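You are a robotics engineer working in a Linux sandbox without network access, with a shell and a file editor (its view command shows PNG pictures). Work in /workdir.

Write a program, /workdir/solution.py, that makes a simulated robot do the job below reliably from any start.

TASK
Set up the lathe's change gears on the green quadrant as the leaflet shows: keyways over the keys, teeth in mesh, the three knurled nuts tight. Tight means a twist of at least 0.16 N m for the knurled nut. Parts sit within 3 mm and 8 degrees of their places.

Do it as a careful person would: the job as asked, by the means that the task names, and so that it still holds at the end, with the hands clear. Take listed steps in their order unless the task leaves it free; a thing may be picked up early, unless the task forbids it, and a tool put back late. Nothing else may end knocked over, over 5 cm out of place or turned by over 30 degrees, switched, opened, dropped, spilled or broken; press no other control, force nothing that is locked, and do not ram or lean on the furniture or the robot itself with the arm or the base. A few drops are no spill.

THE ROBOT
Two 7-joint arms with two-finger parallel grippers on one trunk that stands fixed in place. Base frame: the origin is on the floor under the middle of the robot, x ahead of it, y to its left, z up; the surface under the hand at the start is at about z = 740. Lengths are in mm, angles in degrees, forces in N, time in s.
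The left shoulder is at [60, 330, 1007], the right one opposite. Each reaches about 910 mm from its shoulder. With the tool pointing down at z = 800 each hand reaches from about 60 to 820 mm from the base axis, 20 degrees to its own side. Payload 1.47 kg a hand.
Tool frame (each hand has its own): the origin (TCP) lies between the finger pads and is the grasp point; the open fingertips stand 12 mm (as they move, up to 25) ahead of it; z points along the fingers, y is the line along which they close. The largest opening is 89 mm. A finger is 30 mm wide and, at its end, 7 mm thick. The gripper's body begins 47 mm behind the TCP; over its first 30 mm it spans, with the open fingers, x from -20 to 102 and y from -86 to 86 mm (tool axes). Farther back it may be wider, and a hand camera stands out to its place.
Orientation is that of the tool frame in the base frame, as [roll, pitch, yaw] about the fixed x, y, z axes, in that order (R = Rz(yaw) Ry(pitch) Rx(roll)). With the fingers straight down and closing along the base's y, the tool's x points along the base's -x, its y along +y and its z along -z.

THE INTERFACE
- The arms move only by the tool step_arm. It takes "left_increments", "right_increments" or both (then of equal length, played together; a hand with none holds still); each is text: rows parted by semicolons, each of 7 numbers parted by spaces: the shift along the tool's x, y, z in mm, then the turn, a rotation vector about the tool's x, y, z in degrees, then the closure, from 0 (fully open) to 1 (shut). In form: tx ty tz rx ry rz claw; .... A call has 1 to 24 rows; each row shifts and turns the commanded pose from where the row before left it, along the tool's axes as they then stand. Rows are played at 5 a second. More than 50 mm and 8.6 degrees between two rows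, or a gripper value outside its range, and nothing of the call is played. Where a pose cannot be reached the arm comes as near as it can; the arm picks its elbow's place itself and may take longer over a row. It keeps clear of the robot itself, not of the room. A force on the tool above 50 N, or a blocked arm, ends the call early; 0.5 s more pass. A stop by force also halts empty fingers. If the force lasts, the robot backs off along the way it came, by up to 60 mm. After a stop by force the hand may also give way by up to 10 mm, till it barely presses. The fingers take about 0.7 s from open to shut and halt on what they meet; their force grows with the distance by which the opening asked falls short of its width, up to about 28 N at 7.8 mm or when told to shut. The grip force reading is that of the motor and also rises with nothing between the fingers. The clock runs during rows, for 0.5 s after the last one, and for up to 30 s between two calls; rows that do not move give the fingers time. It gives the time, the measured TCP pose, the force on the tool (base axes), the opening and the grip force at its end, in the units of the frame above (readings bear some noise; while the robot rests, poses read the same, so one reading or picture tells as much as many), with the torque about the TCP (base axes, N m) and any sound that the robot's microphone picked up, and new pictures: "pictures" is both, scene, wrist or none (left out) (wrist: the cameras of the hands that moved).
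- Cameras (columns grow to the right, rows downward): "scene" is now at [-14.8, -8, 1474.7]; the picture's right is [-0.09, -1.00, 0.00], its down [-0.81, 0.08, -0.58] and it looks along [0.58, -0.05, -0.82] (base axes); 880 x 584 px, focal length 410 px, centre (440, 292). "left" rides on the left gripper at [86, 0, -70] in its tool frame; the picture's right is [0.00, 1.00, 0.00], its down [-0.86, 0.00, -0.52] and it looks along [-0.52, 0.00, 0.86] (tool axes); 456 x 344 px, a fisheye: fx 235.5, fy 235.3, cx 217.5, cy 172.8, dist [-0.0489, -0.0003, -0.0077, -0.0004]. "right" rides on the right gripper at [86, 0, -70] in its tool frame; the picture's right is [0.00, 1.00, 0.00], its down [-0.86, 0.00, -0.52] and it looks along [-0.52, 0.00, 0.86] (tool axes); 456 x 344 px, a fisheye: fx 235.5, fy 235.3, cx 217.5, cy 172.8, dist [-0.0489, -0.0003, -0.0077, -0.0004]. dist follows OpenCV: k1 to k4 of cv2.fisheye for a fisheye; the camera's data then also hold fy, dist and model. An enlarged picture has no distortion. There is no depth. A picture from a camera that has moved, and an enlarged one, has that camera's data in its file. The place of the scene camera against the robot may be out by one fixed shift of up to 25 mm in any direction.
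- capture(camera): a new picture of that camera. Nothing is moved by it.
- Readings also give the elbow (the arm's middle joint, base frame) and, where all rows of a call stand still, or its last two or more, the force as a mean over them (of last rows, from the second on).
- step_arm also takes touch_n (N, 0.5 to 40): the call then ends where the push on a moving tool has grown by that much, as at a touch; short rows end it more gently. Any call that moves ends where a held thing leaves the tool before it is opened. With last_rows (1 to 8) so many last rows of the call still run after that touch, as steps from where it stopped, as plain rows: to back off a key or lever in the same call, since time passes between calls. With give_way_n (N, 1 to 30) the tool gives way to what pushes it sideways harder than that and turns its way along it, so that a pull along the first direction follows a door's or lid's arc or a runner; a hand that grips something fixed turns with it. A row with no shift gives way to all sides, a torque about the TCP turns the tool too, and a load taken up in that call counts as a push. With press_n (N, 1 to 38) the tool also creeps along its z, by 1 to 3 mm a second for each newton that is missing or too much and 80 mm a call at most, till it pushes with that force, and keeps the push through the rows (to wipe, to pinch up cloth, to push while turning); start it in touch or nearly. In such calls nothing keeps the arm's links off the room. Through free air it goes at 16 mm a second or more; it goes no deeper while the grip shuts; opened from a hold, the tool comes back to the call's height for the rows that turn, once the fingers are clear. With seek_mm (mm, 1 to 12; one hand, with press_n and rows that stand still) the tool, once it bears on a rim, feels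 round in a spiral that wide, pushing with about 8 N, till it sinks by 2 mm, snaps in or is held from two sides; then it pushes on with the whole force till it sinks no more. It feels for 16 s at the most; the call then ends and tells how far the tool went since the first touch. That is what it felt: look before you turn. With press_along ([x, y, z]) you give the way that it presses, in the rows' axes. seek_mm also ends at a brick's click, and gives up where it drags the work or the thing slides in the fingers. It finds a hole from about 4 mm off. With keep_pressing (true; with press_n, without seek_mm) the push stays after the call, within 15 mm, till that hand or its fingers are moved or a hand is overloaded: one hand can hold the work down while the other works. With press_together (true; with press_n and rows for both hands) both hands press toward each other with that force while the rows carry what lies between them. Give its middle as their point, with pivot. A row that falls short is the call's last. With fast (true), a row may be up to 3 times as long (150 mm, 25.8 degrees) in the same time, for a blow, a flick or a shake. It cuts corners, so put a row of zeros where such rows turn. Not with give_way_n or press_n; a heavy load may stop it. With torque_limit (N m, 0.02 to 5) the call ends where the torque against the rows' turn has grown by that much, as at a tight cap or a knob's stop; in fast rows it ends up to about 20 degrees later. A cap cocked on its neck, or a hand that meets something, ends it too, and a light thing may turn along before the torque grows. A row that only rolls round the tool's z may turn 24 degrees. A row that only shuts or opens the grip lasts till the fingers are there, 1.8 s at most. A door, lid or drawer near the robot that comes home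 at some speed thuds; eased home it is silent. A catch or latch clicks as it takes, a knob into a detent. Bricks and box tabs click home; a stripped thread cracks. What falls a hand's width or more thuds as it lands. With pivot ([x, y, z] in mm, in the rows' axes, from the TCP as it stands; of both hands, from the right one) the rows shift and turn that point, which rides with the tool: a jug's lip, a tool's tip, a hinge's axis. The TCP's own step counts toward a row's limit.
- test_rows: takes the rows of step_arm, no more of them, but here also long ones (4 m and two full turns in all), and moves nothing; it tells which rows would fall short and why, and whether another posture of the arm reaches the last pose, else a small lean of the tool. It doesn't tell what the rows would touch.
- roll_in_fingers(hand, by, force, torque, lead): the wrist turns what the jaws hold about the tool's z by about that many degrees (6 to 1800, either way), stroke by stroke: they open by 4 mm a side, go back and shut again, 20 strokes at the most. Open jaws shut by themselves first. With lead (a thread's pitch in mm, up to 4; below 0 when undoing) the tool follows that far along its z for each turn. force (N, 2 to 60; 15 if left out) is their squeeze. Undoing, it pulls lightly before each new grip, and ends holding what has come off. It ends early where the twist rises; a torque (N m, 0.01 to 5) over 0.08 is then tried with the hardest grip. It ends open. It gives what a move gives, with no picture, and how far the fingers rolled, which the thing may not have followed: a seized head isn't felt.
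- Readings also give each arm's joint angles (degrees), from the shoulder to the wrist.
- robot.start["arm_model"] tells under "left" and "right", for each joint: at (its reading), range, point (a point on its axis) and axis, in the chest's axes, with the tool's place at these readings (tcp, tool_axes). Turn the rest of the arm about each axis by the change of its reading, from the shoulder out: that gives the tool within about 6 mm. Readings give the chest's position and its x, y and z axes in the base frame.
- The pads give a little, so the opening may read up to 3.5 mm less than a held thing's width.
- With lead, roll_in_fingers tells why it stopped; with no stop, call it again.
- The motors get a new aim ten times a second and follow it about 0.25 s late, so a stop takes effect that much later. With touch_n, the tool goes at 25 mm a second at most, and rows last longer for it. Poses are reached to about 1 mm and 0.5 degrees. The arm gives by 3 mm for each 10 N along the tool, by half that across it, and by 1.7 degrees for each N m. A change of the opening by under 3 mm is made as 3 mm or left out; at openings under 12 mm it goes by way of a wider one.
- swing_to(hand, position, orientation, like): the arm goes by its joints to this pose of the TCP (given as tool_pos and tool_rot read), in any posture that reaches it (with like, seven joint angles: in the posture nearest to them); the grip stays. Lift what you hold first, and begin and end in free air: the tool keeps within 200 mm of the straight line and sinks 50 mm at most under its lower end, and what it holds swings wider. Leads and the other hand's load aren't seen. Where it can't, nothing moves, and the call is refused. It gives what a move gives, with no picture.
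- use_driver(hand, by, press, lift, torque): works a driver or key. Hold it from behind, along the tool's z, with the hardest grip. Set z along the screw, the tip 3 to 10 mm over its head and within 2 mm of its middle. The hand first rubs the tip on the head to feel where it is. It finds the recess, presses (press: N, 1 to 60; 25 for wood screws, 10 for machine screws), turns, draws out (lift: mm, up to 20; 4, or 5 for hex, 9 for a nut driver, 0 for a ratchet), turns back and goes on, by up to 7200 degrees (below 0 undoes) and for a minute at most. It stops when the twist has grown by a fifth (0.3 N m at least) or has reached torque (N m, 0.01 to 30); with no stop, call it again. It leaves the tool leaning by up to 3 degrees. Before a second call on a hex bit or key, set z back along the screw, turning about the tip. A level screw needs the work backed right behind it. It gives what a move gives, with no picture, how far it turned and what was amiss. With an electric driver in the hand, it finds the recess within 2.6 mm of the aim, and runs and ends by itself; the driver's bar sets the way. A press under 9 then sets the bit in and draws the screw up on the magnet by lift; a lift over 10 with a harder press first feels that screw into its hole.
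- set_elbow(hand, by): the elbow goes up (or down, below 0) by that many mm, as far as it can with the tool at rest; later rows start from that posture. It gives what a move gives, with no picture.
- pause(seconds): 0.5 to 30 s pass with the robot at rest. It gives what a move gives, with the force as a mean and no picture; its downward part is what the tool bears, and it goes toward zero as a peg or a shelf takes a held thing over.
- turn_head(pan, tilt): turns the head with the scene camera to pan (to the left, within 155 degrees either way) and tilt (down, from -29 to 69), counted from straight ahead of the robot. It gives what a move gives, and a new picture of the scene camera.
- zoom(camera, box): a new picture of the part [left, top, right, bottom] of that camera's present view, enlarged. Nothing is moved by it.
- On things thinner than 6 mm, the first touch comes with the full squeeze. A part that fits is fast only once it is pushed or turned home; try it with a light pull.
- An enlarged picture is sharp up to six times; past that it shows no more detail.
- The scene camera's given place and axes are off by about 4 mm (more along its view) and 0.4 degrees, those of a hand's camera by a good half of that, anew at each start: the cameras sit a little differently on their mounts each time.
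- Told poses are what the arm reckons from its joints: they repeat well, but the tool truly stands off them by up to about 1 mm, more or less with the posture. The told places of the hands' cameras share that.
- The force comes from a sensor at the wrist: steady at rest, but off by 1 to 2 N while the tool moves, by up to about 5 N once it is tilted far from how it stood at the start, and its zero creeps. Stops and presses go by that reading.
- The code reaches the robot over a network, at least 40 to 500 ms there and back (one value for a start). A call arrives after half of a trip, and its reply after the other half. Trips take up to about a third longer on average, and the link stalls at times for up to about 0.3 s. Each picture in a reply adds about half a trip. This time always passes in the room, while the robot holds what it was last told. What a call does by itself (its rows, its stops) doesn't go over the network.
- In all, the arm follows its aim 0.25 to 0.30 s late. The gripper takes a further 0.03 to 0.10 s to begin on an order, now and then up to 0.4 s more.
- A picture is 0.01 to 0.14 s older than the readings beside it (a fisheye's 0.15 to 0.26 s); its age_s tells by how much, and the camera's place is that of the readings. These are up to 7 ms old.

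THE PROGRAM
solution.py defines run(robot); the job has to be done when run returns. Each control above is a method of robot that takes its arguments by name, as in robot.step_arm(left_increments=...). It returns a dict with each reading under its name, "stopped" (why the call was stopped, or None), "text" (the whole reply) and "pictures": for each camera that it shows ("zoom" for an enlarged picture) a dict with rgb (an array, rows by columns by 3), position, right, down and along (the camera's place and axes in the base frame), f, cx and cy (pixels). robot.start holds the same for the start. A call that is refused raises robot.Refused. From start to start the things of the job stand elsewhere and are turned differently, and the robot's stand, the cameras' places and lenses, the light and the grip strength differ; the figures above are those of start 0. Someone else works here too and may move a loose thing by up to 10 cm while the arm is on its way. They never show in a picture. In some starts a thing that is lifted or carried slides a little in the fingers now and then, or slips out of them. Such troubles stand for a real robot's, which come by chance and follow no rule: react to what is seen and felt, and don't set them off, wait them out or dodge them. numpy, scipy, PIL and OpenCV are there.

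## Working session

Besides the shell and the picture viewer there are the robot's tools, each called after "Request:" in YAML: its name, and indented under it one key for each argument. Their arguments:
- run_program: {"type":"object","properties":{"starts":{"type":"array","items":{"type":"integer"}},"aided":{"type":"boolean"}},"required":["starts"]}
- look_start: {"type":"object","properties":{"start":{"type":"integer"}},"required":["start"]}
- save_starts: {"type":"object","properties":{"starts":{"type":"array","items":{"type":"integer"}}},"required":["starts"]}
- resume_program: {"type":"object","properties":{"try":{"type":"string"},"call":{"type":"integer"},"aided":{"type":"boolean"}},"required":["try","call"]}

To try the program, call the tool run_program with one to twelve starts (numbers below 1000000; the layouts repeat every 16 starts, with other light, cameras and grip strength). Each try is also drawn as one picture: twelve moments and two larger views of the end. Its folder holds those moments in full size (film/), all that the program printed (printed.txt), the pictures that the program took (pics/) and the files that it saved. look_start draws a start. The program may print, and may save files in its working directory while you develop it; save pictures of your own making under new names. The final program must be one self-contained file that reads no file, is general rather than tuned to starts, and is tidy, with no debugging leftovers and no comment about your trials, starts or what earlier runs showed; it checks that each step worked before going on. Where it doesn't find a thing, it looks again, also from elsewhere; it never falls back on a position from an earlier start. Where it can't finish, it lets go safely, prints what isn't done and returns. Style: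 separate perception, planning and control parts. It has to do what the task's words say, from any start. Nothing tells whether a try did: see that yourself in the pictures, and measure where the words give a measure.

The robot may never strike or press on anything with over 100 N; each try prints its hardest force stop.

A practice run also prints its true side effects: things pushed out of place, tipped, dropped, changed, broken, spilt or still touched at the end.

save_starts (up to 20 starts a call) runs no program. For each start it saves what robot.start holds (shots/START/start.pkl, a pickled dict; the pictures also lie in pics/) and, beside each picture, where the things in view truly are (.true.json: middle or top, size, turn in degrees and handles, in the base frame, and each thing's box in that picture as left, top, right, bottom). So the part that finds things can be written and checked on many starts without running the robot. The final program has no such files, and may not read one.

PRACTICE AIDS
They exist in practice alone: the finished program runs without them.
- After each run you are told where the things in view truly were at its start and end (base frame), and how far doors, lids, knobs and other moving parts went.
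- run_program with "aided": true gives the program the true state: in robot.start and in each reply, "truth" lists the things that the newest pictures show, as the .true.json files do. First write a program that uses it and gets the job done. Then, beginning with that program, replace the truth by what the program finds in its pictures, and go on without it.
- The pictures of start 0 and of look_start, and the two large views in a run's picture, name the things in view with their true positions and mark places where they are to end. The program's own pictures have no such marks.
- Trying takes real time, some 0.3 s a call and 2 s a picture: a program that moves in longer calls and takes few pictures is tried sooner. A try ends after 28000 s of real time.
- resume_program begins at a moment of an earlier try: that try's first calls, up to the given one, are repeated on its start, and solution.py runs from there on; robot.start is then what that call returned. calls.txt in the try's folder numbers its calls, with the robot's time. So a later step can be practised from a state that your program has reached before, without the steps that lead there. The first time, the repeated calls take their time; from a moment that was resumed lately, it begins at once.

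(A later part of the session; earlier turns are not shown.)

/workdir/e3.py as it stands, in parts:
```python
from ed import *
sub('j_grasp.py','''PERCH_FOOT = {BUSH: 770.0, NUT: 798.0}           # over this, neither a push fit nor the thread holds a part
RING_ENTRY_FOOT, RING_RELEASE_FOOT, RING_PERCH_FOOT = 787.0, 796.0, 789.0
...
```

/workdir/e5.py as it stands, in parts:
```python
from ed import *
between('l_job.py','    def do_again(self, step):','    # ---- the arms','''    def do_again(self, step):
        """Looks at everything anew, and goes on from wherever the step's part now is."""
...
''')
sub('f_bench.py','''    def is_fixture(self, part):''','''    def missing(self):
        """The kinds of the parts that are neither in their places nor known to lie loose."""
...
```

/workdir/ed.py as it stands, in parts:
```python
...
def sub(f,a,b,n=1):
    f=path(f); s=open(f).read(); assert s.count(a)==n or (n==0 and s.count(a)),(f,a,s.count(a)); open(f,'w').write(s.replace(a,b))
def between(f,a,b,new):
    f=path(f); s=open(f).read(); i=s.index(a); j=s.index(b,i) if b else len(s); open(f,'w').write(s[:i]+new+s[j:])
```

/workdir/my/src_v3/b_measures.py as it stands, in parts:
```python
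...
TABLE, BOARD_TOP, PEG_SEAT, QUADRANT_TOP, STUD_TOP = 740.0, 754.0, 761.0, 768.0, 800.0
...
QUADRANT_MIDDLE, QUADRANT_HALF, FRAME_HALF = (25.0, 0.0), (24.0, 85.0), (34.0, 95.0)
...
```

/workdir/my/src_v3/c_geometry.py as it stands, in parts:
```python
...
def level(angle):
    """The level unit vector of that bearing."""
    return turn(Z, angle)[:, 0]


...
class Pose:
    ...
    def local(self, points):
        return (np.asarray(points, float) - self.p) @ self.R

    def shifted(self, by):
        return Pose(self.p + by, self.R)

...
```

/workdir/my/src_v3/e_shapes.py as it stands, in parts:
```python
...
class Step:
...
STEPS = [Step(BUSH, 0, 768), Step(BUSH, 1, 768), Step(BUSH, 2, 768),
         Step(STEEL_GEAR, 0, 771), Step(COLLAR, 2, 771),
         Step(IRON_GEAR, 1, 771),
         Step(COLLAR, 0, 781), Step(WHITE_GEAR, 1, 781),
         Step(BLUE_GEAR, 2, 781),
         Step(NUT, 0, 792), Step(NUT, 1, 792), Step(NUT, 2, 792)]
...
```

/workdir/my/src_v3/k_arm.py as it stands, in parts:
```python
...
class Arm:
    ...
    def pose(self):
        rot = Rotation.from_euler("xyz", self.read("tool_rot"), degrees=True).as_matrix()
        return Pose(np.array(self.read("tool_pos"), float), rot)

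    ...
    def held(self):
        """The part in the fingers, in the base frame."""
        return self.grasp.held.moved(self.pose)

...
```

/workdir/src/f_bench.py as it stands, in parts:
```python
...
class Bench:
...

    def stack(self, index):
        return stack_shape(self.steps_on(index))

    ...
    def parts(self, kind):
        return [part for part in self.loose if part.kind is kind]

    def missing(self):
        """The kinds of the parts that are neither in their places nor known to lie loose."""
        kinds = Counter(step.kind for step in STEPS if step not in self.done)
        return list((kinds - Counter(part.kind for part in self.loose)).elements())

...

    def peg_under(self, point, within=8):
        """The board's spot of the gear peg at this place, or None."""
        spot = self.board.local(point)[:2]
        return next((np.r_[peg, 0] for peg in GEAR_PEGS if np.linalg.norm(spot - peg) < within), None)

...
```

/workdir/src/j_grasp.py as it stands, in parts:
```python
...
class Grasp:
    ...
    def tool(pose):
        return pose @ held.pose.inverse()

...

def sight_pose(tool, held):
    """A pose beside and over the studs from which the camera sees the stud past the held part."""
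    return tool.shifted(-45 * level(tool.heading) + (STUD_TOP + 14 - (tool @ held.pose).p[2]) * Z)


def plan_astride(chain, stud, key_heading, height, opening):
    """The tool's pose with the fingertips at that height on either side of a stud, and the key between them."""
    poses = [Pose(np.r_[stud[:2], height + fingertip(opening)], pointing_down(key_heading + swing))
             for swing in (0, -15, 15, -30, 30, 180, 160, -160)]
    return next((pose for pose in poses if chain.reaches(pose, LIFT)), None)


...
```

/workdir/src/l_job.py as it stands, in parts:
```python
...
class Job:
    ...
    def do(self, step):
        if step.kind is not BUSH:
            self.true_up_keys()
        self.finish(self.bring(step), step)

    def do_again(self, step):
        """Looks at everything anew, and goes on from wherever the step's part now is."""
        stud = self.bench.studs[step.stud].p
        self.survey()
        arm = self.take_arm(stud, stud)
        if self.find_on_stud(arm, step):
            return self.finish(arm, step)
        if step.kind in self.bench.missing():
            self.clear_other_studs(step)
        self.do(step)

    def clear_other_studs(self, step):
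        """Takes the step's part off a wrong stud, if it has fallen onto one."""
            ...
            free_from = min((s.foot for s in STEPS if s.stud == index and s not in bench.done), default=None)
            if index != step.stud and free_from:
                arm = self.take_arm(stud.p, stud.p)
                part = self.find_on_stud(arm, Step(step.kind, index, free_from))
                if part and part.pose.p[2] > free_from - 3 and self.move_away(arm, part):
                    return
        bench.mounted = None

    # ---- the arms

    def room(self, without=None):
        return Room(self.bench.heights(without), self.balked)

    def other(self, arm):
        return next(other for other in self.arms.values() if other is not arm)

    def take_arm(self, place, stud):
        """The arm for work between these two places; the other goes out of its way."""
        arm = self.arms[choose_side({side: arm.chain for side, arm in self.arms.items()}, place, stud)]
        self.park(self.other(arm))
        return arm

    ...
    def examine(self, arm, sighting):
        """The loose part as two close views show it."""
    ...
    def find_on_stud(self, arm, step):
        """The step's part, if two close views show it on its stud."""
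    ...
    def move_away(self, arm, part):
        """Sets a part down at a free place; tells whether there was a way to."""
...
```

```bash
cd /workdir; cat src/e_shapes.py src/k_arm.py; cat hooks.py
```

```text
# ======================================================================================================
# Perception: the kit's parts
# ======================================================================================================

def mirrored(lines):
    return [[(x, side * y, z) for x, y, z in line] for line in lines for side in (1, -1)]


KEYWAY = mirrored([[(x, y, z), (10.5, 2.3, z)] for x, y in ((8.6, 2.3), (10.5, 0)) for z in (0, 10)])
KEY_TOP = mirrored([[(10.2, 2, 19.9), (10.2, 0.35, 23)], [(7.75, 2, 19.9), (10.2, 2, 19.9)],
                    [(8, 0.35, 23), (10.2, 0.35, 23)]])


def keyed_ring(solids, rings=(), teeth=()):
    bore = [(9.0, 10), (8.15, 9.15), (9.0, 0), (8.15, 0.85)]
    return Shape(solids, bore + list(rings), KEYWAY, teeth, smooth=[] if teeth else None)


def gear_shape(n):
    """A gear of module 2; one tooth stands a quarter turn on from the keyway."""
    tooth = np.array(mirrored([[(n - 2.3, 1.25, 0), (n + 2, 0.05, 0.5)], [(n - 2.3, 1.25, 10), (n + 2, 0.05, 9.5)]]))
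    teeth = [line for k in range(n) for line in tooth @ turn(Z, 90 + 360 * k / n).T]
    return keyed_ring([(n + 0.5, 8.15, 1.2, 8.8), (n - 2.8, 9.0, 0, 10)], teeth=teeth)


def board_shape():
    (x, y), thickness = BOARD_HALF, BOARD_TOP - TABLE
    corners = [(x, y), (-x, y), (-x, -y), (x, -y), (x, y)]
    lines = [[(*a, z), (*b, z)] for a, b in zip(corners, corners[1:]) for z in (0, -thickness)]
    return Shape([], [], lines=lines, blocks=[((0, 0, -thickness / 2), (x, y, thickness / 2))])


BOARD_SHAPE = board_shape()
STUD_SHAPE = Shape([(5, 0, 0, 22.5), (4, 0, 23.2, 31.1), (2.9, 0, 31.9, 32)], [(2.9, 32), (5, 22.5), (4, 23.3)])
BUSH_SHAPE = Shape(
    [(11, 5.15, 0, 3), (8, 5.15, 3, 22.6), (7.25, 5.15, 22.6, 24)],
    [(11, 0), (11, 3), (8, 3), (8, 22.6), (7.25, 24), (5.15, 24), (6.15, 0)],
    KEY_TOP, mirrored([[(x, 2, 3), (x, 2, 19.9)] for x in (7.75, 10.2)]),
    [((8.9, 0, 11.4), (1.3, 2, 8.5))])
NUT_SHAPE = Shape([(9.6, 4.5, 0, 5), (12.45, 4.5, 5, 15)],
                  [(12.45, 15), (4.5, 15), (12.45, 5), (9.6, 5), (9.6, 0), (4.9, 0)])
COLLAR_SHAPE = keyed_ring([(12.5, 9.0, 0, 10), (12, 8.15, 0.85, 9.15)], [(12.5, 10), (12.5, 0)])


@dataclass(eq=False)
class Kind:
    name: str
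    shape: Shape
    colour: tuple  # the ranges of red over green, of blue over green, and of green
    width: float   # across the surface that the pads take
    band: tuple    # the heights between which that surface runs
    rests: tuple   # the tilts at which it can lie on a table
    teeth: int = 0

    @property
    def is_ring(self):
        """Gears and collars: they have a keyway, and are the same either way up."""
        return self.band == RING_BAND

    def coloured(self, rgb):
        red, green, blue = np.moveaxis(rgb + 1.0, -1, 0)
        tests = [(low < v) & (v < high) for v, (low, high) in zip((red / green, blue / green, green), self.colour)]
        return np.all(tests, 0)


def gear(name, teeth, colour):
    return Kind(name, gear_shape(teeth), colour, 2 * teeth + 4, RING_BAND, (0,), teeth)


RING_BAND = (0.5, 9.5)
STEEL = ((0.9, 1.14), (0.82, 1.15), (70, 999))
BUSH = Kind("keyed bush", BUSH_SHAPE, ((0.95, 1.6), (0, 0.47), (35, 999)), 16.0, (3, 22.6), (0, 99, 180))
NUT = Kind("knurled nut", NUT_SHAPE, STEEL, 24.8, (5, 15), (0, 58, 90, 180))
COLLAR = Kind("collar", COLLAR_SHAPE, ((2.2, 999), (0, 9), (0, 999)), 25.0, RING_BAND, (0, 90))
STEEL_GEAR = gear("16-tooth steel gear", 16, STEEL)
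IRON_GEAR = gear("27-tooth iron gear", 27, ((0.85, 1.3), (0.72, 1.3), (0, 95)))
WHITE_GEAR = gear("20-tooth white gear", 20, ((0.9, 1.14), (0.82, 1.15), (130, 999)))
BLUE_GEAR = gear("24-tooth blue gear", 24, ((0, 0.9), (1.3, 9), (0, 999)))


@dataclass(frozen=True)
class Step:
    kind: Kind
    stud: int    # counted from the SPINDLE end
    foot: float  # the height of the part's foot there

    def __str__(self):
        return f"{self.kind.name} on stud {self.stud + 1}"


STEPS = [Step(BUSH, 0, 768), Step(BUSH, 1, 768), Step(BUSH, 2, 768),
         Step(STEEL_GEAR, 0, 771), Step(COLLAR, 2, 771),
         Step(IRON_GEAR, 1, 771),
         Step(COLLAR, 0, 781), Step(WHITE_GEAR, 1, 781),
         Step(BLUE_GEAR, 2, 781),
         Step(NUT, 0, 792), Step(NUT, 1, 792), Step(NUT, 2, 792)]


@lru_cache(None)
def stack_shape(steps):
    """A stud with the parts of those steps on it."""
    return Shape.stacked([(STUD_SHAPE, 0)] + [(step.kind.shape, step.foot - QUADRANT_TOP) for step in steps])


@dataclass(eq=False)
class Part:
    kind: Kind
    pose: Pose
    score: float = 1.0  # how sure it is that the part is there
    doubt: float = 0.0  # how far it may be from its pose

    @property
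    def middle(self):
        return self.pose.apply(self.kind.shape.middle)

    @property
    def upright(self):
        return self.pose.tilt < 6

    def moved(self, by):
        return Part(self.kind, by @ self.pose, self.score, self.doubt)

    def outline(self):
        """For each of the part's solids, points on the rims of its two ends."""
        shape = self.kind.shape
        return [self.pose.apply(np.r_[rim(radius + self.doubt, bottom), rim(radius + self.doubt, top)])
                for radius, _, bottom, top in ([(shape.radius, 0, 0, shape.height)] if self.kind.teeth else shape.solids)]


# ======================================================================================================
# Control: one arm
# ======================================================================================================

class Setback(Exception):
    """Something didn't go as planned."""


class Arm:
    """An arm with its gripper and camera."""
    MOST_ROWS, STILL = 24, (0,) * 6
    GUARD = 5.0  # the force that ends a move near other things

    def __init__(self, robot, side):
        self.robot, self.side, self.reading = robot, side, robot.start
        self.chain = Chain(robot.start, side)
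        self.lens = robot.start["pictures"][side]
        self.mount = self.pose.inverse() @ told_camera(self.lens)
        self.camera_error = Pose(np.zeros(3))
        self.closure = 0.0
        self.grasp = None  # while the fingers hold a part
        self.home = Pose(np.array([430, 370 * self.chain.outward, 1060.0]), pointing_down(-70 * self.chain.outward))

    def read(self, name):
        return self.reading[f"{self.side}_{name}"]

    @property
    def pose(self):
        rot = Rotation.from_euler("xyz", self.read("tool_rot"), degrees=True).as_matrix()
        return Pose(np.array(self.read("tool_pos"), float), rot)

    @property
    def joints(self):
        return np.array(self.read("joint angles"), float)

    @property
    def opening(self):
        return self.read("grip_width")

    @property
    def held(self):
        """The part in the fingers, in the base frame."""
        return self.grasp.held.moved(self.pose)

    @property
    def outline(self):
        """Points on the hand and on what it holds, in the tool's frame."""
        return carried_points(self.opening, self.grasp and self.grasp.held)

    def call(self, control, **arguments):
        """Calls one of the robot's controls; gives the reason why it ended early, or None."""
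        try:
            self.reading = getattr(self.robot, control)(**arguments)
        except self.robot.Refused as refusal:
            raise Setback(f"the robot refused a move ({refusal})") from refusal
        if self.grasp and self.opening < self.grasp.width - 6.5:
            opening, self.grasp = self.grasp.opening, None
            self.grip(opening)
            raise Setback("the part slipped out of the fingers")
        return self.reading["stopped"]

    def play(self, steps, **options):
        for first in range(0, len(steps), self.MOST_ROWS):
            rows = [" ".join(f"{v:.4f}" for v in (*step, self.closure)) for step in steps[first:first + self.MOST_ROWS]]
            stopped = self.call("step_arm", **{f"{self.side}_increments": ";".join(rows)}, **options)
            if stopped:
                return stopped
        return None

    def move(self, *stops, step=30.0, **options):
        """Goes through the poses on straight lines; gives the reason why it ended early, or None."""
        steps, at = [], self.pose
        for stop in stops:
            shift, swing = stop.p - at.p, turn_vector(at.R.T @ stop.R)
            count = math.ceil(max(np.linalg.norm(shift) / step, np.linalg.norm(swing) / 8.3, 1e-3))
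            steps += [(*(shift @ at.R @ turn_by(swing * k / count) / count), *(swing / count)) for k in range(count)]
            at = stop
        return self.play(steps + [self.STILL] * 2, **options)

    def check_arrival(self, goal, stopped):
        if stopped or np.linalg.norm(self.pose.p - goal.p) > 8:
            raise Setback(f"the {self.side} hand didn't get where it was sent ({stopped or 'it fell short'})")

    def go(self, *stops, **options):
        """A move that has to arrive."""
        self.check_arrival(stops[-1], self.move(*stops, **options))

    def swing(self, pose, joints):
        """Goes by the joints to a pose in free air."""
        angles = Rotation.from_matrix(pose.R).as_euler("xyz", degrees=True)
        self.check_arrival(pose, self.call("swing_to", hand=self.side, position=pose.p.tolist(),
                                           orientation=angles.tolist(), like=joints.tolist()))

    def unfold(self):
        """Goes home from any posture high over the table."""
        self.swing(self.chain.forward(Chain.UNFOLDED)[0], Chain.UNFOLDED)
        self.swing(self.home, self.chain.solve(self.home))

    def come_over(self, room, goal):
        """Goes over everything to the point from which the way to the goal is straight down."""
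        route = plan_route(self.chain, self.joints, room, self.pose, goal, self.outline)
        if route is None:
            raise Setback(f"no route was found for the {self.side} hand")
        if route[1].p[2] > self.pose.p[2] + 2:
            self.go(route[1], step=15)
        for pose, joints in plan_swings(self.chain, self.joints, room, route[1:-1], self.outline):
            self.swing(pose, joints)
        self.call("pause", seconds=0.5)  # a swing ends before the arm is quite at rest

    def travel(self, room, goal):
        self.come_over(room, goal)
        if np.linalg.norm(goal.p - self.pose.p) > 3:
            self.go(goal)

    def feel_down(self, goal):
        """Goes down among other things, and stops at a touch; tells whether it got there."""
        self.move(goal, step=5, touch_n=self.GUARD)
        return np.linalg.norm(goal.p - self.pose.p) < 2.5

    def grip(self, opening):
        closure = float(np.clip(1 - opening / FULL_OPENING, 0, 1))
        if closure != self.closure:
            self.closure = closure
            self.play([self.STILL])

    def press(self, force, steps=(STILL,) * 12, **options):
        """Pushes along the fingers with that force, giving way to the sides."""
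        return self.play(steps, press_n=force, give_way_n=1, **options)

    def ease_off(self):
        for _ in range(3):
            if abs(np.dot(self.read("wrist_force"), self.pose.axis)) > 3:
                self.press(1)

    def withdraw(self, opening, room):
        """Lets go, and lifts the hand straight out from among the things."""
        self.grasp = None
        self.ease_off()
        self.grip(opening)
        height = room.travel_height(self.pose, self.outline)
        self.go(self.pose.shifted(np.clip(height - self.pose.p[2], 5, LIFT) * Z), step=12)

    def look(self, point, span, in_tool=False):
        """An enlarged view of what lies within the span of a point; in the base frame or in the tool's."""
        ray = (self.pose @ self.mount).local(point)
        angle = math.atan2(math.hypot(*ray[:2]), ray[2])
        lens, size = self.lens, np.array(self.lens["rgb"].shape[1::-1])
        middle = [lens["cx"], lens["cy"]] + lens["f"] * angle * (1 + lens["dist"][0] * angle ** 2) * unit(ray[:2])
        half = size * np.clip(lens["f"] * span / np.linalg.norm(ray) / size[1], 1 / 12, 1 / 2)
        picture = enlarge(self.robot, self.side, np.clip(middle, half, size - half) + [-half, half])
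        tool = Pose(np.zeros(3)) if in_tool else told_camera(picture) @ self.mount.inverse()
        fingers = [(tool @ Pose(np.array([0, side * (self.opening / 2 + 7), fingertip(self.opening) - 30])),
                    np.array([FINGER_HALF_WIDTH + 0.5, 6.5, 30.5])) for side in (1, -1)]
        return View.of(picture, tool @ self.mount @ self.camera_error, fingers)


def enlarge(robot, camera, corners):
    return robot.zoom(camera=camera, box=np.ravel(corners).tolist())["pictures"]["zoom"]


# ---- dev hooks
import sys,pickle,traceback,time as _time
np.set_printoptions(precision=1,suppress=True,linewidth=220)
LOG=None; TRUTH=[]; NPIC=[0]; NCALL=[0]; JOB=[None]
def log(*a): print(*a,file=LOG,flush=True)
NAMES={BUSH:'keyed bush',NUT:'knurled nut',STEEL_GEAR:'small steel gear',IRON_GEAR:'large iron gear',WHITE_GEAR:'white nylon gear',BLUE_GEAR:'blue nylon gear',COLLAR:'spacer collar'}
def ps(p): return '%s h%.1f t%.1f'%(p.p,p.heading%360,min(p.tilt,180-p.tilt) if p.tilt>150 else p.tilt)
def true_of(kind,m):
    T=[t for t in TRUTH if t['name']==NAMES[kind]]
    if not T: return ''
    t=min(T,key=lambda t:np.linalg.norm(m-t['centre'])); return ' TRUE d%s h%.0f t%s'%(m-t['centre'],(t['yaw']-90)%360,t.get('tilt'))
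def shot(tag,views,items,data=None):
    ims=[]
    for v in views:
        im=cv2.resize(v.rgb,None,fx=1.5,fy=1.5,interpolation=cv2.INTER_CUBIC)
        for shape,pose in items:
            for u in shape.edges(pose,v)[1]: im[tuple(np.clip(np.rint((u[::-1]+.5)*1.5-.5).astype(int),0,np.array(im.shape[:2])-2))]=(255,0,255)
        ims.append(im)
    NPIC[0]+=1; n='f%03d_%s'%(NPIC[0],tag); cv2.imwrite(n+'.jpg',np.hstack(ims)[...,::-1],[1,90])
    pickle.dump(dict(views=[(cv2.imencode('.png',v.rgb)[1],v.camera.p,v.camera.R,v.f,v.centre,[(b.p,b.R,h) for b,h in v.screens]) for v in views],data=data),open(n+'.pkl','wb')); return n
import json,os
CFG=json.load(open('/workdir/cfg.json')) if os.path.exists('/workdir/cfg.json') else {}
SEEN={}
def watch(T):
    for t in T:
        if t['name'] in NAMES.values() and t['name']!='knurled nut' and JOB[0] and JOB[0].bench:
            c=np.array(t['centre'])
            for k,st in enumerate(JOB[0].bench.studs):
                if np.linalg.norm((c-st.p)[:2])<5 and c[2]<800:
                    key=(t['name'],k); h=(t['yaw']-90)%360
                    if key in SEEN and abs(wrap(SEEN[key]-h))>1.5: log('  WATCH',t['name'],'stud',k+1,'%.0f -> %.0f'%(SEEN[key],h),'z%.0f'%c[2],'#%d'%NCALL[0])
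                    if key not in SEEN or abs(wrap(SEEN[key]-h))>1.5: SEEN[key]=h
class Spy:
    def __init__(s,r): s.r=r; s.start=r.start; s.Refused=r.Refused
    def __getattr__(s,name):
        def f(**k):
            global TRUTH
            NCALL[0]+=1
            try: r=getattr(s.r,name)(**k)
            except s.r.Refused as e: log('    #%d REFUSED'%NCALL[0],name,e); raise
            if r.get('pictures') and r.get('truth') is not None: TRUTH=r['truth']; watch(TRUTH)
            elif CFG.get('watch') and name!='pause': TRUTH=s.r.capture(camera='scene')['truth']; watch(TRUTH)
            h=k.get('hand') or ('left' if 'left_increments' in k else 'right' if 'right_increments' in k else None)
            if name=='swing_to':
                log('    #%d %.0f %s sw'%(NCALL[0],r['time'],h[0]),ps(Pose(np.array(r[h+'_tool_pos']),Rotation.from_euler('xyz',r[h+'_tool_rot'],degrees=True).as_matrix())),'e%.1f'%np.linalg.norm(np.array(r[h+'_tool_pos'])-k['position']),'dq%.0f'%abs(np.array(r[h+'_joint angles'])-k['like']).max(),'w',r[h+'_grip_width'],(r['stopped'] or '')[:110])
            elif h and name!='pause':
                o={a:b for a,b in k.items() if a not in('hand','position','orientation','like','pivot') and 'increm' not in a}; rows=k.get(h+'_increments','')
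                R=Rotation.from_euler('xyz',r[h+'_tool_rot'],degrees=True).as_matrix(); q=r[h+'_joint angles']
                log('    #%d %.0f %s %s%s'%(NCALL[0],r['time'],h[0],name if not rows else '%dr'%(rows.count(';')+1),o or ''),ps(Pose(np.array(r[h+'_tool_pos']),R)),'F',r[h+'_wrist_force'],'Mz',r[h+'_moment'][2],'w',r[h+'_grip_width'],'el %.0f j7 %.0f'%(r[h+'_elbow'][1],q[6]),r.get('fingers rolled',''),r.get('sound',''),(r['stopped'] or '')[:110])
            return r
        return f
def hook(name,after):
    g=globals(); f=g[name]
    def w(*a,**k):
        t=_time.process_time(); r=f(*a,**k); after(r,_time.process_time()-t,*a,**k); return r
    g[name]=w
def pk(p): return (p.p,p.R)
def oth(o): return [(s.height,pk(p)) for s,p in o]
hook('inspect',lambda r,t,kind,views,place,floors,others=(),reaches=0:log('  inspect %.1fs'%t,kind.name,place,shot('insp',views,[(kind.shape,r.pose)] if r else [],(kind.name,place,floors)),r and '%s q%.2f'%(ps(r.pose),r.score)+true_of(kind,r.middle)))
hook('fit_held',lambda r,t,held,view:log('  held %.1fs'%t,shot('held',[view],[(held.kind.shape,r.pose)],(held.kind.name,pk(held.pose))),r.pose.p-held.pose.p,turn_vector(r.pose.R@held.pose.R.T),'q%.2f'%r.quality))
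hook('fit_stack',lambda r,t,shape,pose,views,others:log('  stack %.1fs'%t,shot('stack',views,[(shape,r.pose)],(pk(pose),oth(others))),ps(r.pose),'d',r.pose.p-pose.p,'q%.2f'%r.quality,true_of(BUSH,r.pose.p+12*Z)))
hook('fit_on_stud',lambda r,t,step,stud,views,others:log('  on_stud %.1fs'%t,shot('on',views,[(step.kind.shape,r.pose)] if r else [],(STEPS.index(step) if step in STEPS else (step.kind.name,step.stud,step.foot),pk(stud),oth(others))),r and '%s q%.2f'%(ps(r.pose),r.score)+true_of(step.kind,r.middle)))
hook('fit_landmark',lambda r,t,part,view,reach:log('  landmark %.1fs'%t,shot('mark',[view],[(part.kind.shape,r.pose)],(part.kind.name,pk(part.pose),reach)),ps(r.pose),'q%.2f'%r.quality))
hook('fit_camera',lambda r,t,kind,s:log('  camera',r[0].p,turn_vector(r[0].R)*10,'gear',ps(r[1]),'miss %.2f'%r[2],true_of(kind,r[1].p+5*Z)))
hook('find_parts',lambda r,t,view,bench,kinds:log('  survey %.1fs'%t,'board',ps(bench.board),' | '.join('%s %s t%.0f s%.2f'%(p.kind.name[:9],p.middle.round().astype(int),p.pose.tilt,p.score) for p in r)))
hook('plan_mount',lambda r,t,*a,**k:log('  plan_mount %.1fs'%t,r and (ps(r[0].pose),r[0].held.middle,r[0].gap,r[0].margin)))
hook('plan_shift',lambda r,t,*a,**k:log('  plan_shift %.1fs'%t,r and (ps(r[0].pose),r[0].held.middle,r[0].width,r[0].gap,r[0].margin,ps(r[1]),'tilt %.0f'%r[0].held.moved(r[1]).pose.tilt)))
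_do=Job.do
def do(self,step):
    JOB[0]=self; log('STEP',STEPS.index(step),step,'call',NCALL[0])
    pickle.dump(dict(call=NCALL[0],board=pk(self.bench.board),seen=pk(self.board_as_seen),studs=[pk(s) for s in self.bench.studs],err={h:pk(a.camera_error) for h,a in self.arms.items()}),open('state%d.pkl'%STEPS.index(step),'wb'))
    return _do(self,step)
Job.do=do
_ct=Job.check_train
def ct(self):
    _ct(self)
    for step in (STEPS[-3:] if VERIFY else []):
        stud=self.bench.studs[step.stud]; arm=self.take_arm(stud.p,stud.p); part=Part(NUT,self.bench.seat(step))
        self.look_at(arm,part.middle,30,OVERVIEW); pose=self.come_astride(arm,part,NUT_GRIP_HEIGHT,34); arm.go(pose,step=5,touch_n=5); arm.grip(0); arm.press(2)
        arm.call('pause',seconds=0.5); m0=arm.read('moment')[2]; h0=arm.pose.heading; out=[]
        for k in range(12):
            arm.play([(0,0,0,0,0,0.6),arm.STILL,arm.STILL]); m=arm.read('moment')[2]-m0; out.append('%.1f:%.2f'%(wrap(h0-arm.pose.heading),m))
            if abs(m)>0.185: break
        y0=true_of(NUT,part.middle); arm.withdraw(34,self.room()); self.look_at(arm,part.middle,30,OVERVIEW); log('VERIFY',step,*out,'before',y0,'after',true_of(NUT,part.middle))
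VERIFY=CFG.get('verify')
Job.check_train=ct
_si=Setback.__init__
def si(self,*a): _si(self,*a); log('SETBACK',*a,'<',' '.join(f.name for f in traceback.extract_stack()[-7:-1]))
Setback.__init__=si
_run=run
def run(robot):
    global LOG
    LOG=open('log.txt','w',buffering=1); t=_time.time()
    try: (resume if 'left' not in robot.start.get('pictures',{}) or robot.start['time']>1 else _run)(Spy(robot))
    except Exception: log(traceback.format_exc()); print('CRASH',traceback.format_exc()[-300:])
    log('END real %.0fs'%(_time.time()-t))

def resume(robot):
    """cfg: run, step, last"""
    now=robot.start; st=pickle.load(open('/workdir/shots/%s/start.pkl'%CFG['run'].split('start')[1],'rb')); robot.start=st
    job=Job(robot); JOB[0]=job; S=pickle.load(open('/workdir/runs/%s/state%d.pkl'%(CFG['run'],CFG['step']),'rb'))
    now=robot.pause(seconds=0.5)
    for h,a in job.arms.items(): a.reading=now; a.camera_error=Pose(*S['err'][h]); a.closure=round(1-a.opening/FULL_OPENING,3)
    job.bench=Bench(Pose(*S['board'])); job.board_as_seen=Pose(*S['seen']); job.bench.studs=[Pose(*p) for p in S['studs']]; job.bench.done=list(STEPS[:CFG['step']])
    try:
        if CFG.get('code'): exec(open('/workdir/'+CFG['code']).read(),globals(),dict(job=job,robot=robot)); return
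        if not CFG.get('again'): job.survey()
        for step in STEPS[CFG['step']:CFG.get('last',11)+1]:
            persist(step,partial(job.do_again if CFG.get('again') and step is STEPS[CFG['step']] else job.do,step),partial(job.do_again,step))
        if CFG.get('last',11)==11: job.check_train()
    except Setback as e: print('STOP',e)

_persist=persist
def persist(name,first,again=None):
    def w(f):
        def g():
            try: return f()
            except Setback: raise
            except Exception: log('EXC',traceback.format_exc()); raise
        return g
    return _persist(name,w(first),again and w(again))

import random
RNG=random.Random(); DROPPED=[]
def maybe_drop(arm,p,tag):
    if arm.grasp and DROPPED.count(len(JOB[0].bench.done))<1 and RNG.random()<p:
        DROPPED.append(len(JOB[0].bench.done)); log('DROP',tag,arm.grasp.held.kind.name,arm.held.middle); arm.grip(arm.grasp.width+8); arm.play([arm.STILL]*3); arm.grip(0)
if CFG.get('drop'):
    _look,_swing=Arm.look,Arm.swing
    def look(self,point,span,in_tool=False):
        if in_tool: maybe_drop(self,CFG['drop'],'sight')
        return _look(self,point,span,in_tool)
    def swing(self,*a): _swing(self,*a); maybe_drop(self,CFG['drop']/4,'swing')
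    Arm.look,Arm.swing=look,swing
```

```bash
cd /workdir; grep -n "DROP" runs/030_start65/log.txt; awk '/DROP sight 20/{f=1} f' runs/030_start65/log.txt | grep -v "^    #" | cut -c1-260 | head -40; echo; awk '/DROP sight 24/{f=1} f' runs/030_start68/log.txt | grep -v "^    #" | cut -c1-260 | head -24
```

```text
68:DROP sight keyed bush [ 581.6 -105.   825.9]
437:DROP sight 20-tooth white gear [538.6 -74.2 818.9]
DROP sight 20-tooth white gear [538.6 -74.2 818.9]
SETBACK the part slipped out of the fingers < sight look maybe_drop grip play call
  survey 1.3s board [ 565.2 -119.8  754. ] h179.8 t0.0 knurled n [497  25 761] t1 s0.68 | knurled n [ 556 -261  761] t1 s0.63 | knurled n [ 467 -296  761] t1 s0.62 | 24-tooth  [ 605 -326  766] t1 s0.42 | 20-tooth  [558 -75 773] t3 s0.41 | knurled n [ 522 -137 
  inspect 4.3s 20-tooth white gear [ 538.9 -119.7  792. ] f077_insp [ 544.8 -124.6  770.1] h180.1 t2.2 q0.41 TRUE d[  6.7 -52.5 -20.9] h180 t2
  on_stud 5.1s f078_on None
  inspect 4.2s 20-tooth white gear [ 538.9 -119.7  792. ] f079_insp [ 548.2 -120.7  768.1] h9.5 t10.2 q0.37 TRUE d[  9.4 -48.9 -23. ] h180 t2
  on_stud 5.1s f080_on None
STEP 7 20-tooth white gear on stud 2 call 612
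  stack 1.4s f081_stack [538.8 -76.6 767.9] h46.3 t0.0 d [-0.3 -0.1 -0. ] q0.17  TRUE d[-0.2  0.4 -0.1] h181 t0
SETBACK stud 1 can't be made out < do_again do do true_up_keys measure_studs note_stud
  survey 1.4s board [ 565.2 -119.8  754. ] h179.8 t0.0 knurled n [497  25 761] t1 s0.68 | knurled n [ 556 -261  761] t1 s0.63 | knurled n [ 467 -296  761] t1 s0.61 | 24-tooth  [ 605 -326  766] t1 s0.42 | 20-tooth  [558 -75 773] t3 s0.40 | knurled n [ 526 -138 
  inspect 4.2s 20-tooth white gear [ 538.9 -119.7  792. ] f082_insp [ 547.4 -118.1  768.2] h251.6 t6.7 q0.38 TRUE d[  8.9 -46.  -22.9] h180 t2
  on_stud 5.1s f083_on None
  inspect 4.1s 20-tooth white gear [ 538.9 -119.7  792. ] f084_insp [ 547.5 -120.7  768.9] h8.5 t8.0 q0.38 TRUE d[  8.8 -48.7 -22.1] h180 t2
  on_stud 5.0s f085_on None
STEP 7 20-tooth white gear on stud 2 call 645
  stack 1.4s f086_stack [538.7 -76.7 767.9] h45.7 t0.0 d [-0.4 -0.2 -0. ] q0.21  TRUE d[-0.3  0.3 -0.1] h181 t0
SETBACK stud 1 can't be made out < do_again do do true_up_keys measure_studs note_stud
  survey 1.5s board [ 565.2 -119.8  754. ] h179.8 t0.0 knurled n [497  25 761] t1 s0.67 | knurled n [ 556 -261  761] t1 s0.63 | knurled n [ 467 -296  761] t1 s0.61 | 24-tooth  [ 605 -326  766] t1 s0.42 | 20-tooth  [558 -75 773] t3 s0.40 | knurled n [ 522 -137 
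  inspect 4.2s 20-tooth white gear [ 538.9 -119.7  792. ] f087_insp None
  on_stud 5.1s f088_on None
  inspect 4.6s 20-tooth white gear [ 538.9 -119.7  792. ] f089_insp [ 547.9 -120.6  768.4] h9.3 t10.4 q0.38 TRUE d[  9.  -48.8 -22.7] h180 t2
  on_stud 5.5s f090_on None
STEP 7 20-tooth white gear on stud 2 call 678
  stack 1.4s f091_stack [538.8 -76.7 767.9] h45.9 t0.0 d [-0.3 -0.2 -0. ] q0.21  TRUE d[-0.2  0.3 -0.1] h181 t0
SETBACK stud 1 can't be made out < do_again do do true_up_keys measure_studs note_stud
  survey 1.3s board [ 565.2 -119.8  754. ] h179.8 t0.0 knurled n [497  25 761] t1 s0.68 | knurled n [ 467 -296  761] t1 s0.62 | knurled n [ 556 -261  761] t1 s0.62 | 24-tooth  [ 605 -325  766] t1 s0.42 | 20-tooth  [558 -75 773] t3 s0.40 | knurled n [ 522 -137 
  inspect 4.2s 20-tooth white gear [ 538.9 -119.7  792. ] f092_insp [ 541.2 -127.6  770.3] h47.9 t2.4 q0.35 TRUE d[  3.1 -55.4 -20.7] h180 t2
  on_stud 5.0s f093_on None
  inspect 4.4s 20-tooth white gear [ 538.9 -119.7  792. ] f094_insp None
  on_stud 5.3s f095_on None
STEP 7 20-tooth white gear on stud 2 call 711
  stack 1.4s f096_stack [538.7 -76.6 767.9] h45.8 t0.0 d [-0.4 -0.1 -0. ] q0.21  TRUE d[-0.3  0.4 -0.1] h181 t0
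SETBACK stud 1 can't be made out < do_again do do true_up_keys measure_studs note_stud
  survey 1.3s board [ 565.2 -119.8  754. ] h179.8 t0.0 knurled n [497  25 761] t1 s0.67 | knurled n [ 556 -261  761] t1 s0.63 | knurled n [ 467 -296  761] t1 s0.62 | 24-tooth  [ 605 -326  766] t1 s0.42 | 20-tooth  [558 -75 773] t3 s0.40 | knurled n [ 522 -137 
  inspect 4.5s 20-tooth white gear [ 538.9 -119.7  792. ] f097_insp [ 546.1 -116.2  769.1] h265.3 t5.6 q0.40 TRUE d[  7.7 -44.4 -21.9] h180 t2
  on_stud 5.4s f098_on None
  inspect 5.0s 20-tooth white gear [ 538.9 -119.7  792. ] f099_insp [ 547.5 -120.7  769. ] h8.1 t7.6 q0.39 TRUE d[  8.8 -48.7 -22.1] h180 t2
  on_stud 5.9s f100_on None
STEP 7 20-tooth white gear on stud 2 call 744

DROP sight 24-tooth blue gear [584. -20. 819.]
SETBACK the part slipped out of the fingers < sight look maybe_drop grip play call
  survey 0.8s board [615.3 -20.2 754. ] h179.9 t0.0 knurled n [ 475 -237  747] t1 s0.67 | knurled n [ 493 -293  747] t1 s0.63 | knurled n [ 574 -260  761] t1 s0.59 | 24-tooth  [609 -21 773] t4 s0.37
  inspect 4.8s 24-tooth blue gear [589.6 -63.8 792. ] f086_insp None
  on_stud 5.8s f087_on None
  inspect 5.0s 24-tooth blue gear [589.6 -63.8 792. ] f088_insp None
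  on_stud 6.0s f089_on None
STEP 8 24-tooth blue gear on stud 3 call 653
  stack 1.5s f090_stack [589.7  23.4 768. ] h179.1 t0.0 d [-0.1 -0.3 -0. ] q0.47  TRUE d[-0.3  0.4  0. ] h179 t0
  stack 1.5s f091_stack [589.5 -19.8 768. ] h287.8 t0.0 d [-0.1  0.   0. ] q0.19  TRUE d[-0.5  0.2  0. ] h180 t0
SETBACK stud 2 can't be made out < do_again do do true_up_keys measure_studs note_stud
  survey 0.9s board [615.3 -20.2 754. ] h179.9 t0.0 knurled n [ 475 -237  747] t1 s0.67 | knurled n [ 493 -293  747] t1 s0.64 | knurled n [ 574 -260  761] t1 s0.60 | 24-tooth  [609 -21 773] t4 s0.37 | knurled n [300 496 752] t86 s0.22
  inspect 5.1s 24-tooth blue gear [589.5 -64.1 792. ] f092_insp None
  on_stud 6.1s f093_on None
  inspect 4.8s 24-tooth blue gear [589.5 -64.1 792. ] f094_insp None
  on_stud 5.7s f095_on None
STEP 8 24-tooth blue gear on stud 3 call 687
  stack 1.3s f096_stack [589.7  23.7 768. ] h179.0 t0.0 d [ 0.1  0.3 -0. ] q0.49  TRUE d[-0.3  0.7  0. ] h179 t0
  stack 1.5s f097_stack [589.6 -19.4 768. ] h301.1 t0.0 d [-0.1  0.1  0. ] q0.19  TRUE d[-0.4  0.6  0. ] h180 t0
SETBACK stud 2 can't be made out < do_again do do true_up_keys measure_studs note_stud
  survey 0.8s board [615.3 -20.2 754. ] h179.9 t0.0 knurled n [ 475 -237  747] t1 s0.67 | knurled n [ 493 -293  747] t1 s0.63 | knurled n [ 574 -260  761] t1 s0.60 | 24-tooth  [609 -21 773] t4 s0.36 | knurled n [302 498 752] t91 s0.21
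  inspect 5.2s 24-tooth blue gear [589.5 -63.8 792. ] f098_insp None
  on_stud 6.3s f099_on None
  inspect 4.7s 24-tooth blue gear [589.5 -63.8 792. ] f100_insp None
```

Request:
save_starts:
  starts: [65,67,68,70,75]

```text
shots/65: start.pkl, pics/000_scene.true.json, pics/000_right.true.json, pics/000_left.true.json
shots/67: start.pkl, pics/000_scene.true.json, pics/000_right.true.json, pics/000_left.true.json
shots/68: start.pkl, pics/000_scene.true.json, pics/000_right.true.json, pics/000_left.true.json
shots/70: start.pkl, pics/000_scene.true.json, pics/000_right.true.json, pics/000_left.true.json
shots/75: start.pkl, pics/000_scene.true.json, pics/000_right.true.json, pics/000_left.true.json
```

```bash
cd /workdir; cp -r src my/src_v4; cat > e1.py <<'EOF'
from ed import *
between('l_job.py','''        if step.kind in self.bench.missing():
            self.clear_other_studs(step)''','''    # ---- the arms''','''        self.clear_quadrant(step)
        self.do(step)

    def clear_quadrant(self, step):
        """Takes the step's part away, if it has fallen onto a wrong stud or among the parts that are in place."""
        bench = self.bench
        strays = [part for part in bench.parts(step.kind) if bench.is_over_quadrant(part)]
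        for index in range(3) if strays or step.kind in bench.missing() else ():
            stud, seat = bench.studs[index].p, bench.next_foot(index)
            if index != step.stud and seat:
                arm = self.take_arm(stud, stud)
                part = self.find_on_stud(arm, Step(step.kind, index, seat))
                if part and part.pose.p[2] > seat - 3:
                    bench.loose = [other for other in bench.loose if other not in strays]
                    if self.move_away(arm, part):
                        return
                bench.mounted = None
        for part in strays:
            arm = self.take_arm(part.middle, part.middle)
            self.move_away(arm, self.examine(arm, part))

''')
sub('f_bench.py','''    def stack(self, index):''','''    def next_foot(self, index):
        """The height at which the next part comes to sit on that stud; None if it has all its parts."""
        return next((step.foot for step in STEPS if step.stud == index and step not in self.done), None)

    def stack(self, index):''')
sub('f_bench.py','''    def peg_under(self''','''    def is_over_quadrant(self, part):
        return np.all(abs(self.board.local(part.middle)[:2] - QUADRANT_MIDDLE) < FRAME_HALF)

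    def peg_under(self''')
EOF
cat ed.py; python3 e1.py; sed -n 40,80p src/l_job.py; grep -n "STEP 7\|DROP\|SETBACK" runs/030_start65/log.txt | head -12; sed -n 432,446p runs/030_start65/log.txt | cut -c1-200;  grep -n -A6 "DROP sight 24" runs/030_start68/log.txt | cut -c1-200
```

```text
import os
def path(f): return f if f in ('hooks.py',) else '/workdir/src/'+os.path.basename(f)
def sub(f,a,b,n=1):
    f=path(f); s=open(f).read(); assert s.count(a)==n or (n==0 and s.count(a)),(f,a,s.count(a)); open(f,'w').write(s.replace(a,b))
def between(f,a,b,new):
    f=path(f); s=open(f).read(); i=s.index(a); j=s.index(b,i) if b else len(s); open(f,'w').write(s[:i]+new+s[j:])

    def do(self, step):
        if step.kind is not BUSH:
            self.true_up_keys()
        self.finish(self.bring(step), step)

    def do_again(self, step):
        """Looks at everything anew, and goes on from wherever the step's part now is."""
        stud = self.bench.studs[step.stud].p
        self.survey()
        arm = self.take_arm(stud, stud)
        if self.find_on_stud(arm, step):
            return self.finish(arm, step)
        self.clear_quadrant(step)
        self.do(step)

    def clear_quadrant(self, step):
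        """Takes the step's part away, if it has fallen onto a wrong stud or among the parts that are in place."""
        bench = self.bench
        strays = [part for part in bench.parts(step.kind) if bench.is_over_quadrant(part)]
        for index in range(3) if strays or step.kind in bench.missing() else ():
            stud, seat = bench.studs[index].p, bench.next_foot(index)
            if index != step.stud and seat:
                arm = self.take_arm(stud, stud)
                part = self.find_on_stud(arm, Step(step.kind, index, seat))
                if part and part.pose.p[2] > seat - 3:
                    bench.loose = [other for other in bench.loose if other not in strays]
                    if self.move_away(arm, part):
                        return
                bench.mounted = None
        for part in strays:
            arm = self.take_arm(part.middle, part.middle)
            self.move_away(arm, self.examine(arm, part))

    # ---- the arms

    def room(self, without=None):
        return Room(self.bench.heights(without), self.balked)

    def other(self, arm):
        return next(other for other in self.arms.values() if other is not arm)
68:DROP sight keyed bush [ 581.6 -105.   825.9]
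73:SETBACK the part slipped out of the fingers < sight look maybe_drop grip play call
151:SETBACK no way was found to take the part upright < persist g do_again do do bring
420:STEP 7 20-tooth white gear on stud 2 call 559
437:DROP sight 20-tooth white gear [538.6 -74.2 818.9]
442:SETBACK the part slipped out of the fingers < sight look maybe_drop grip play call
456:STEP 7 20-tooth white gear on stud 2 call 612
460:SETBACK stud 1 can't be made out < do_again do do true_up_keys measure_studs note_stud
473:STEP 7 20-tooth white gear on stud 2 call 645
477:SETBACK stud 1 can't be made out < do_again do do true_up_keys measure_studs note_stud
490:STEP 7 20-tooth white gear on stud 2 call 678
494:SETBACK stud 1 can't be made out < do_again do do true_up_keys measure_studs note_stud
    #579 921 r 8r{'touch_n': 5.0} [609.8  -4.6 784. ] h269.6 t0.1 F [0.4, -0.4, -0.4] Mz -0.01 w 53.6 el -149 j7 107   
    #580 922 r 1r [609.8  -4.7 784. ] h269.6 t0.1 F [0.3, -0.3, -0.3] Mz -0.01 w 43.9 el -149 j7 107   
    #581 924 r 5r [610.   -5.2 798.6] h269.6 t0.1 F [0.3, -0.4, -0.5] Mz -0.03 w 43.9 el -152 j7 107   
    #582 925 r 3r [609.7  -5.3 813.8] h269.6 t0.1 F [0.5, -0.4, -0.5] Mz -0.02 w 43.9 el -154 j7 107   
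    #583 927 r sw [538.6 -74.1 836.5] h269.8 t0.1 e0.6 dq2 w 43.9 
DROP sight 20-tooth white gear [538.6 -74.2 818.9]
    #585 929 r 1r [538.6 -74.2 836.4] h269.8 t0.1 F [0.5, -0.4, -0.4] Mz -0.03 w 51.8 el -177 j7 100   
    #586 930 r 3r [538.6 -74.2 836.4] h269.8 t0.1 F [0.5, -0.5, -0.5] Mz -0.03 w 51.8 el -177 j7 100   
    #587 932 r 1r [538.6 -74.3 836.4] h269.8 t0.1 F [0.6, -0.6, -0.6] Mz -0.03 w 0.0 el -177 j7 100   
    #588 933 r 1r [538.6 -74.3 836.4] h269.8 t0.1 F [0.4, -0.5, -0.5] Mz -0.02 w 52.9 el -177 j7 100   
SETBACK the part slipped out of the fingers < sight look maybe_drop grip play call
    #589 936 r sw [ 469.8 -262.4  978.9] h11.5 t0.2 e0.4 dq3 w 52.9 
    #590 938 r sw [ 429.5 -369.8 1060.1] h70.0 t0.1 e0.5 dq3 w 52.9 
    #592 941 r 1r [ 429.6 -369.5 1059.8] h70.0 t0.1 F [0.7, -0.7, -0.6] Mz -0.01 w 88.9 el -193 j7 -99   
  survey 1.3s board [ 565.2 -119.8  754. ] h179.8 t0.0 knurled n [497  25 761] t1 s0.68 | knurled n [ 556 -261  761] t1 s0.63 | knurled n [ 467 -296  761] t1 s0.62 | 24-tooth  [ 605 -326  766] t1 s0.4
455:DROP sight 24-tooth blue gear [584. -20. 819.]
456-    #626 1024 r 1r [582.9 -18.7 835.1] h277.5 t0.2 F [0.1, 0.8, -0.2] Mz -0.01 w 59.9 el -160 j7 98   
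457-    #627 1025 r 3r [583.  -18.9 835.2] h277.4 t0.2 F [0.3, 0.8, 0.0] Mz -0.01 w 59.9 el -160 j7 98   
458-    #628 1027 r 1r [583.  -18.9 835.2] h277.4 t0.2 F [0.1, 0.7, 0.0] Mz -0.01 w 0.0 el -160 j7 98   
459-    #629 1028 r 1r [583.  -18.8 835.2] h277.4 t0.2 F [0.1, 0.6, -0.2] Mz -0.01 w 61.2 el -160 j7 98   
460-SETBACK the part slipped out of the fingers < sight look maybe_drop grip play call
461-    #630 1031 r sw [ 495.3 -219.4  963.7] h4.7 t0.2 e0.3 dq1 w 61.2 
```

```bash
cd /workdir; cat > e2.py <<'EOF'
from ed import *
sub('l_job.py','part.pose.p[2] > seat - 3:','part.pose.p[2] > foot - 1.5:')
sub('l_job.py','stud, seat = bench.studs[index].p, bench.next_foot(index)','stud, foot = bench.studs[index].p, bench.next_foot(index)')
sub('l_job.py','if index != step.stud and seat:','if index != step.stud and foot:')
sub('l_job.py','Step(step.kind, index, seat))','Step(step.kind, index, foot))')
between('j_grasp.py','def sight_pose(','def plan_astride','''def sight_pose(tool, held):
    """A pose from which the camera sees the stud past the held part, and that part isn't over another stud."""
    aside = -45 * level(tool.heading)
    aside[0] = math.copysign(max(abs(aside[0]), 40), aside[0] - 10)
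    return tool.shifted(aside + (STUD_TOP + 14 - (tool @ held.pose).p[2]) * Z)


''')
EOF
python3 e2.py; ./build.sh; time python3 t16.py '[0,1,2,3,4,5,6,7,8,9,10,11,12,13,14,15]' 2>&1 | tail -20 | cut -c1-250; echo '{"run":"030_start65","step":7,"last":7,"again":1}' > cfg.json; ls runs/030_start65/state*; grep -n "^ *59[0-3]\b\|^ *588\b" runs/030_start65/calls.txt | cut -c1-150
```

```text
2197 solution.py
0 5s kn r90 x4 m1
1 4s 
2 7s ke L160/24 [l-14/30 w22 m2>-59/30 t99] [l-59/-15 w16 m4>-74/60 t23] l-74|co L-160/12 l-90|co L160/12 r-90
3 7s co L-160/12 l-90|co L160/12 r-90|24 r-60 x-6|kn L160/12 [r2/24 w24 m4>62/24 t89] [l62/-21 w24 m4>-13/57 t11] l0
4 4s ke l178 x-4|co L-160/12 l-90|co L160/12 r-90
5 4s ke L-160/12 l111|co L-160/12 l-90|co L160/12 r-90
6 4s co L-160/12 l-90|co L160/12 r-90
7 8s ke [l-152/6 w16 m4>-122/6 t98] [r58/-15 w16 m4>88/63 t21] r108|kn [l0/-15 w24 m4>0/3 t0] l0
8 11s ke [r7/6 w16 m4>97/6 t98] [r97/57 w16 m4>7/-24 t17] r-143|ke L140/12 [l105/0 w16 m4>105/0 t0] r112|20 L160/12 r-90
9 22s ke [r8/57 w16 m4>8/-24 t17] r168|ke L-160/24 [r-10/24 w22 m1>65/24 t98] [r-115/57 w16 m4>-115/-24 t17] r85|20 L160/12 r-90|kn L180/24 [r-135/-3 w24 m2>-135/-3 t179] [r75/57 w24 m4>-90/-21 t102] [r90/-21 w24 m4>90/57 t11] r0
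10 4s ke r174 x-2|ke r-105 x-4 m2
11 4s 20 L160/12 r-90
12 11s co L-140/12 [r0/6 w25 m4>0/6 t0] r-90|co L160/12 r-90|20 L140/12 l-90|kn r0 x6 m2|kn L-160/12 [r5/24 w24 m2>65/24 t90] [r65/-21 w24 m4>65/57 t11] r0
13 18s ke [r-10/57 w16 m4>-10/-24 t17] r150|co L-160/24 [l0/6 w25 m4>0/6 t0] r-90|co L-140/12 [r0/6 w25 m4>0/6 t0] l-90|20 L-160/12 l-90|kn L160/24 [r10/24 w24 m2>70/60 t22] r0|kn [r90/-6 w24 m4>90/-6 t0] r0
14 13s ke L180/24 [r30/6 w16 m4>30/6 t0] r79|20 L160/12 r-90|kn [r1/0 w24 m4>-89/0 t90] [r91/-21 w24 m4>91/57 t11] r0|kn L180/12 r0|kn [r-7/24 w24 m4>68/24 t90] [r68/-21 w24 m4>68/57 t11] r0
15 20s ke L160/24 [l-8/27 w22 m2>-68/27 t99] [r112/57 w16 m4>172/-24 t17] r12|co L-160/12 l-90|co L160/12 r-90|kn [r0/0 w24 m4>0/0 t180] [r105/57 w24 m4>-120/-21 t102] [r60/-21 w24 m4>75/57 t11] r0
runs/030_start65/state0.pkl
runs/030_start65/state1.pkl
runs/030_start65/state2.pkl
runs/030_start65/state3.pkl
runs/030_start65/state4.pkl
runs/030_start65/state5.pkl
runs/030_start65/state6.pkl
runs/030_start65/state7.pkl
588:588 932.8 s step_arm
590:590 938.5 s swing_to
591:591 939.6 s pause
592:592 940.8 s step_arm
593:593 940.8 s capture
real	2m25.770s
user	2m24.196s
sys	0m1.018s
```

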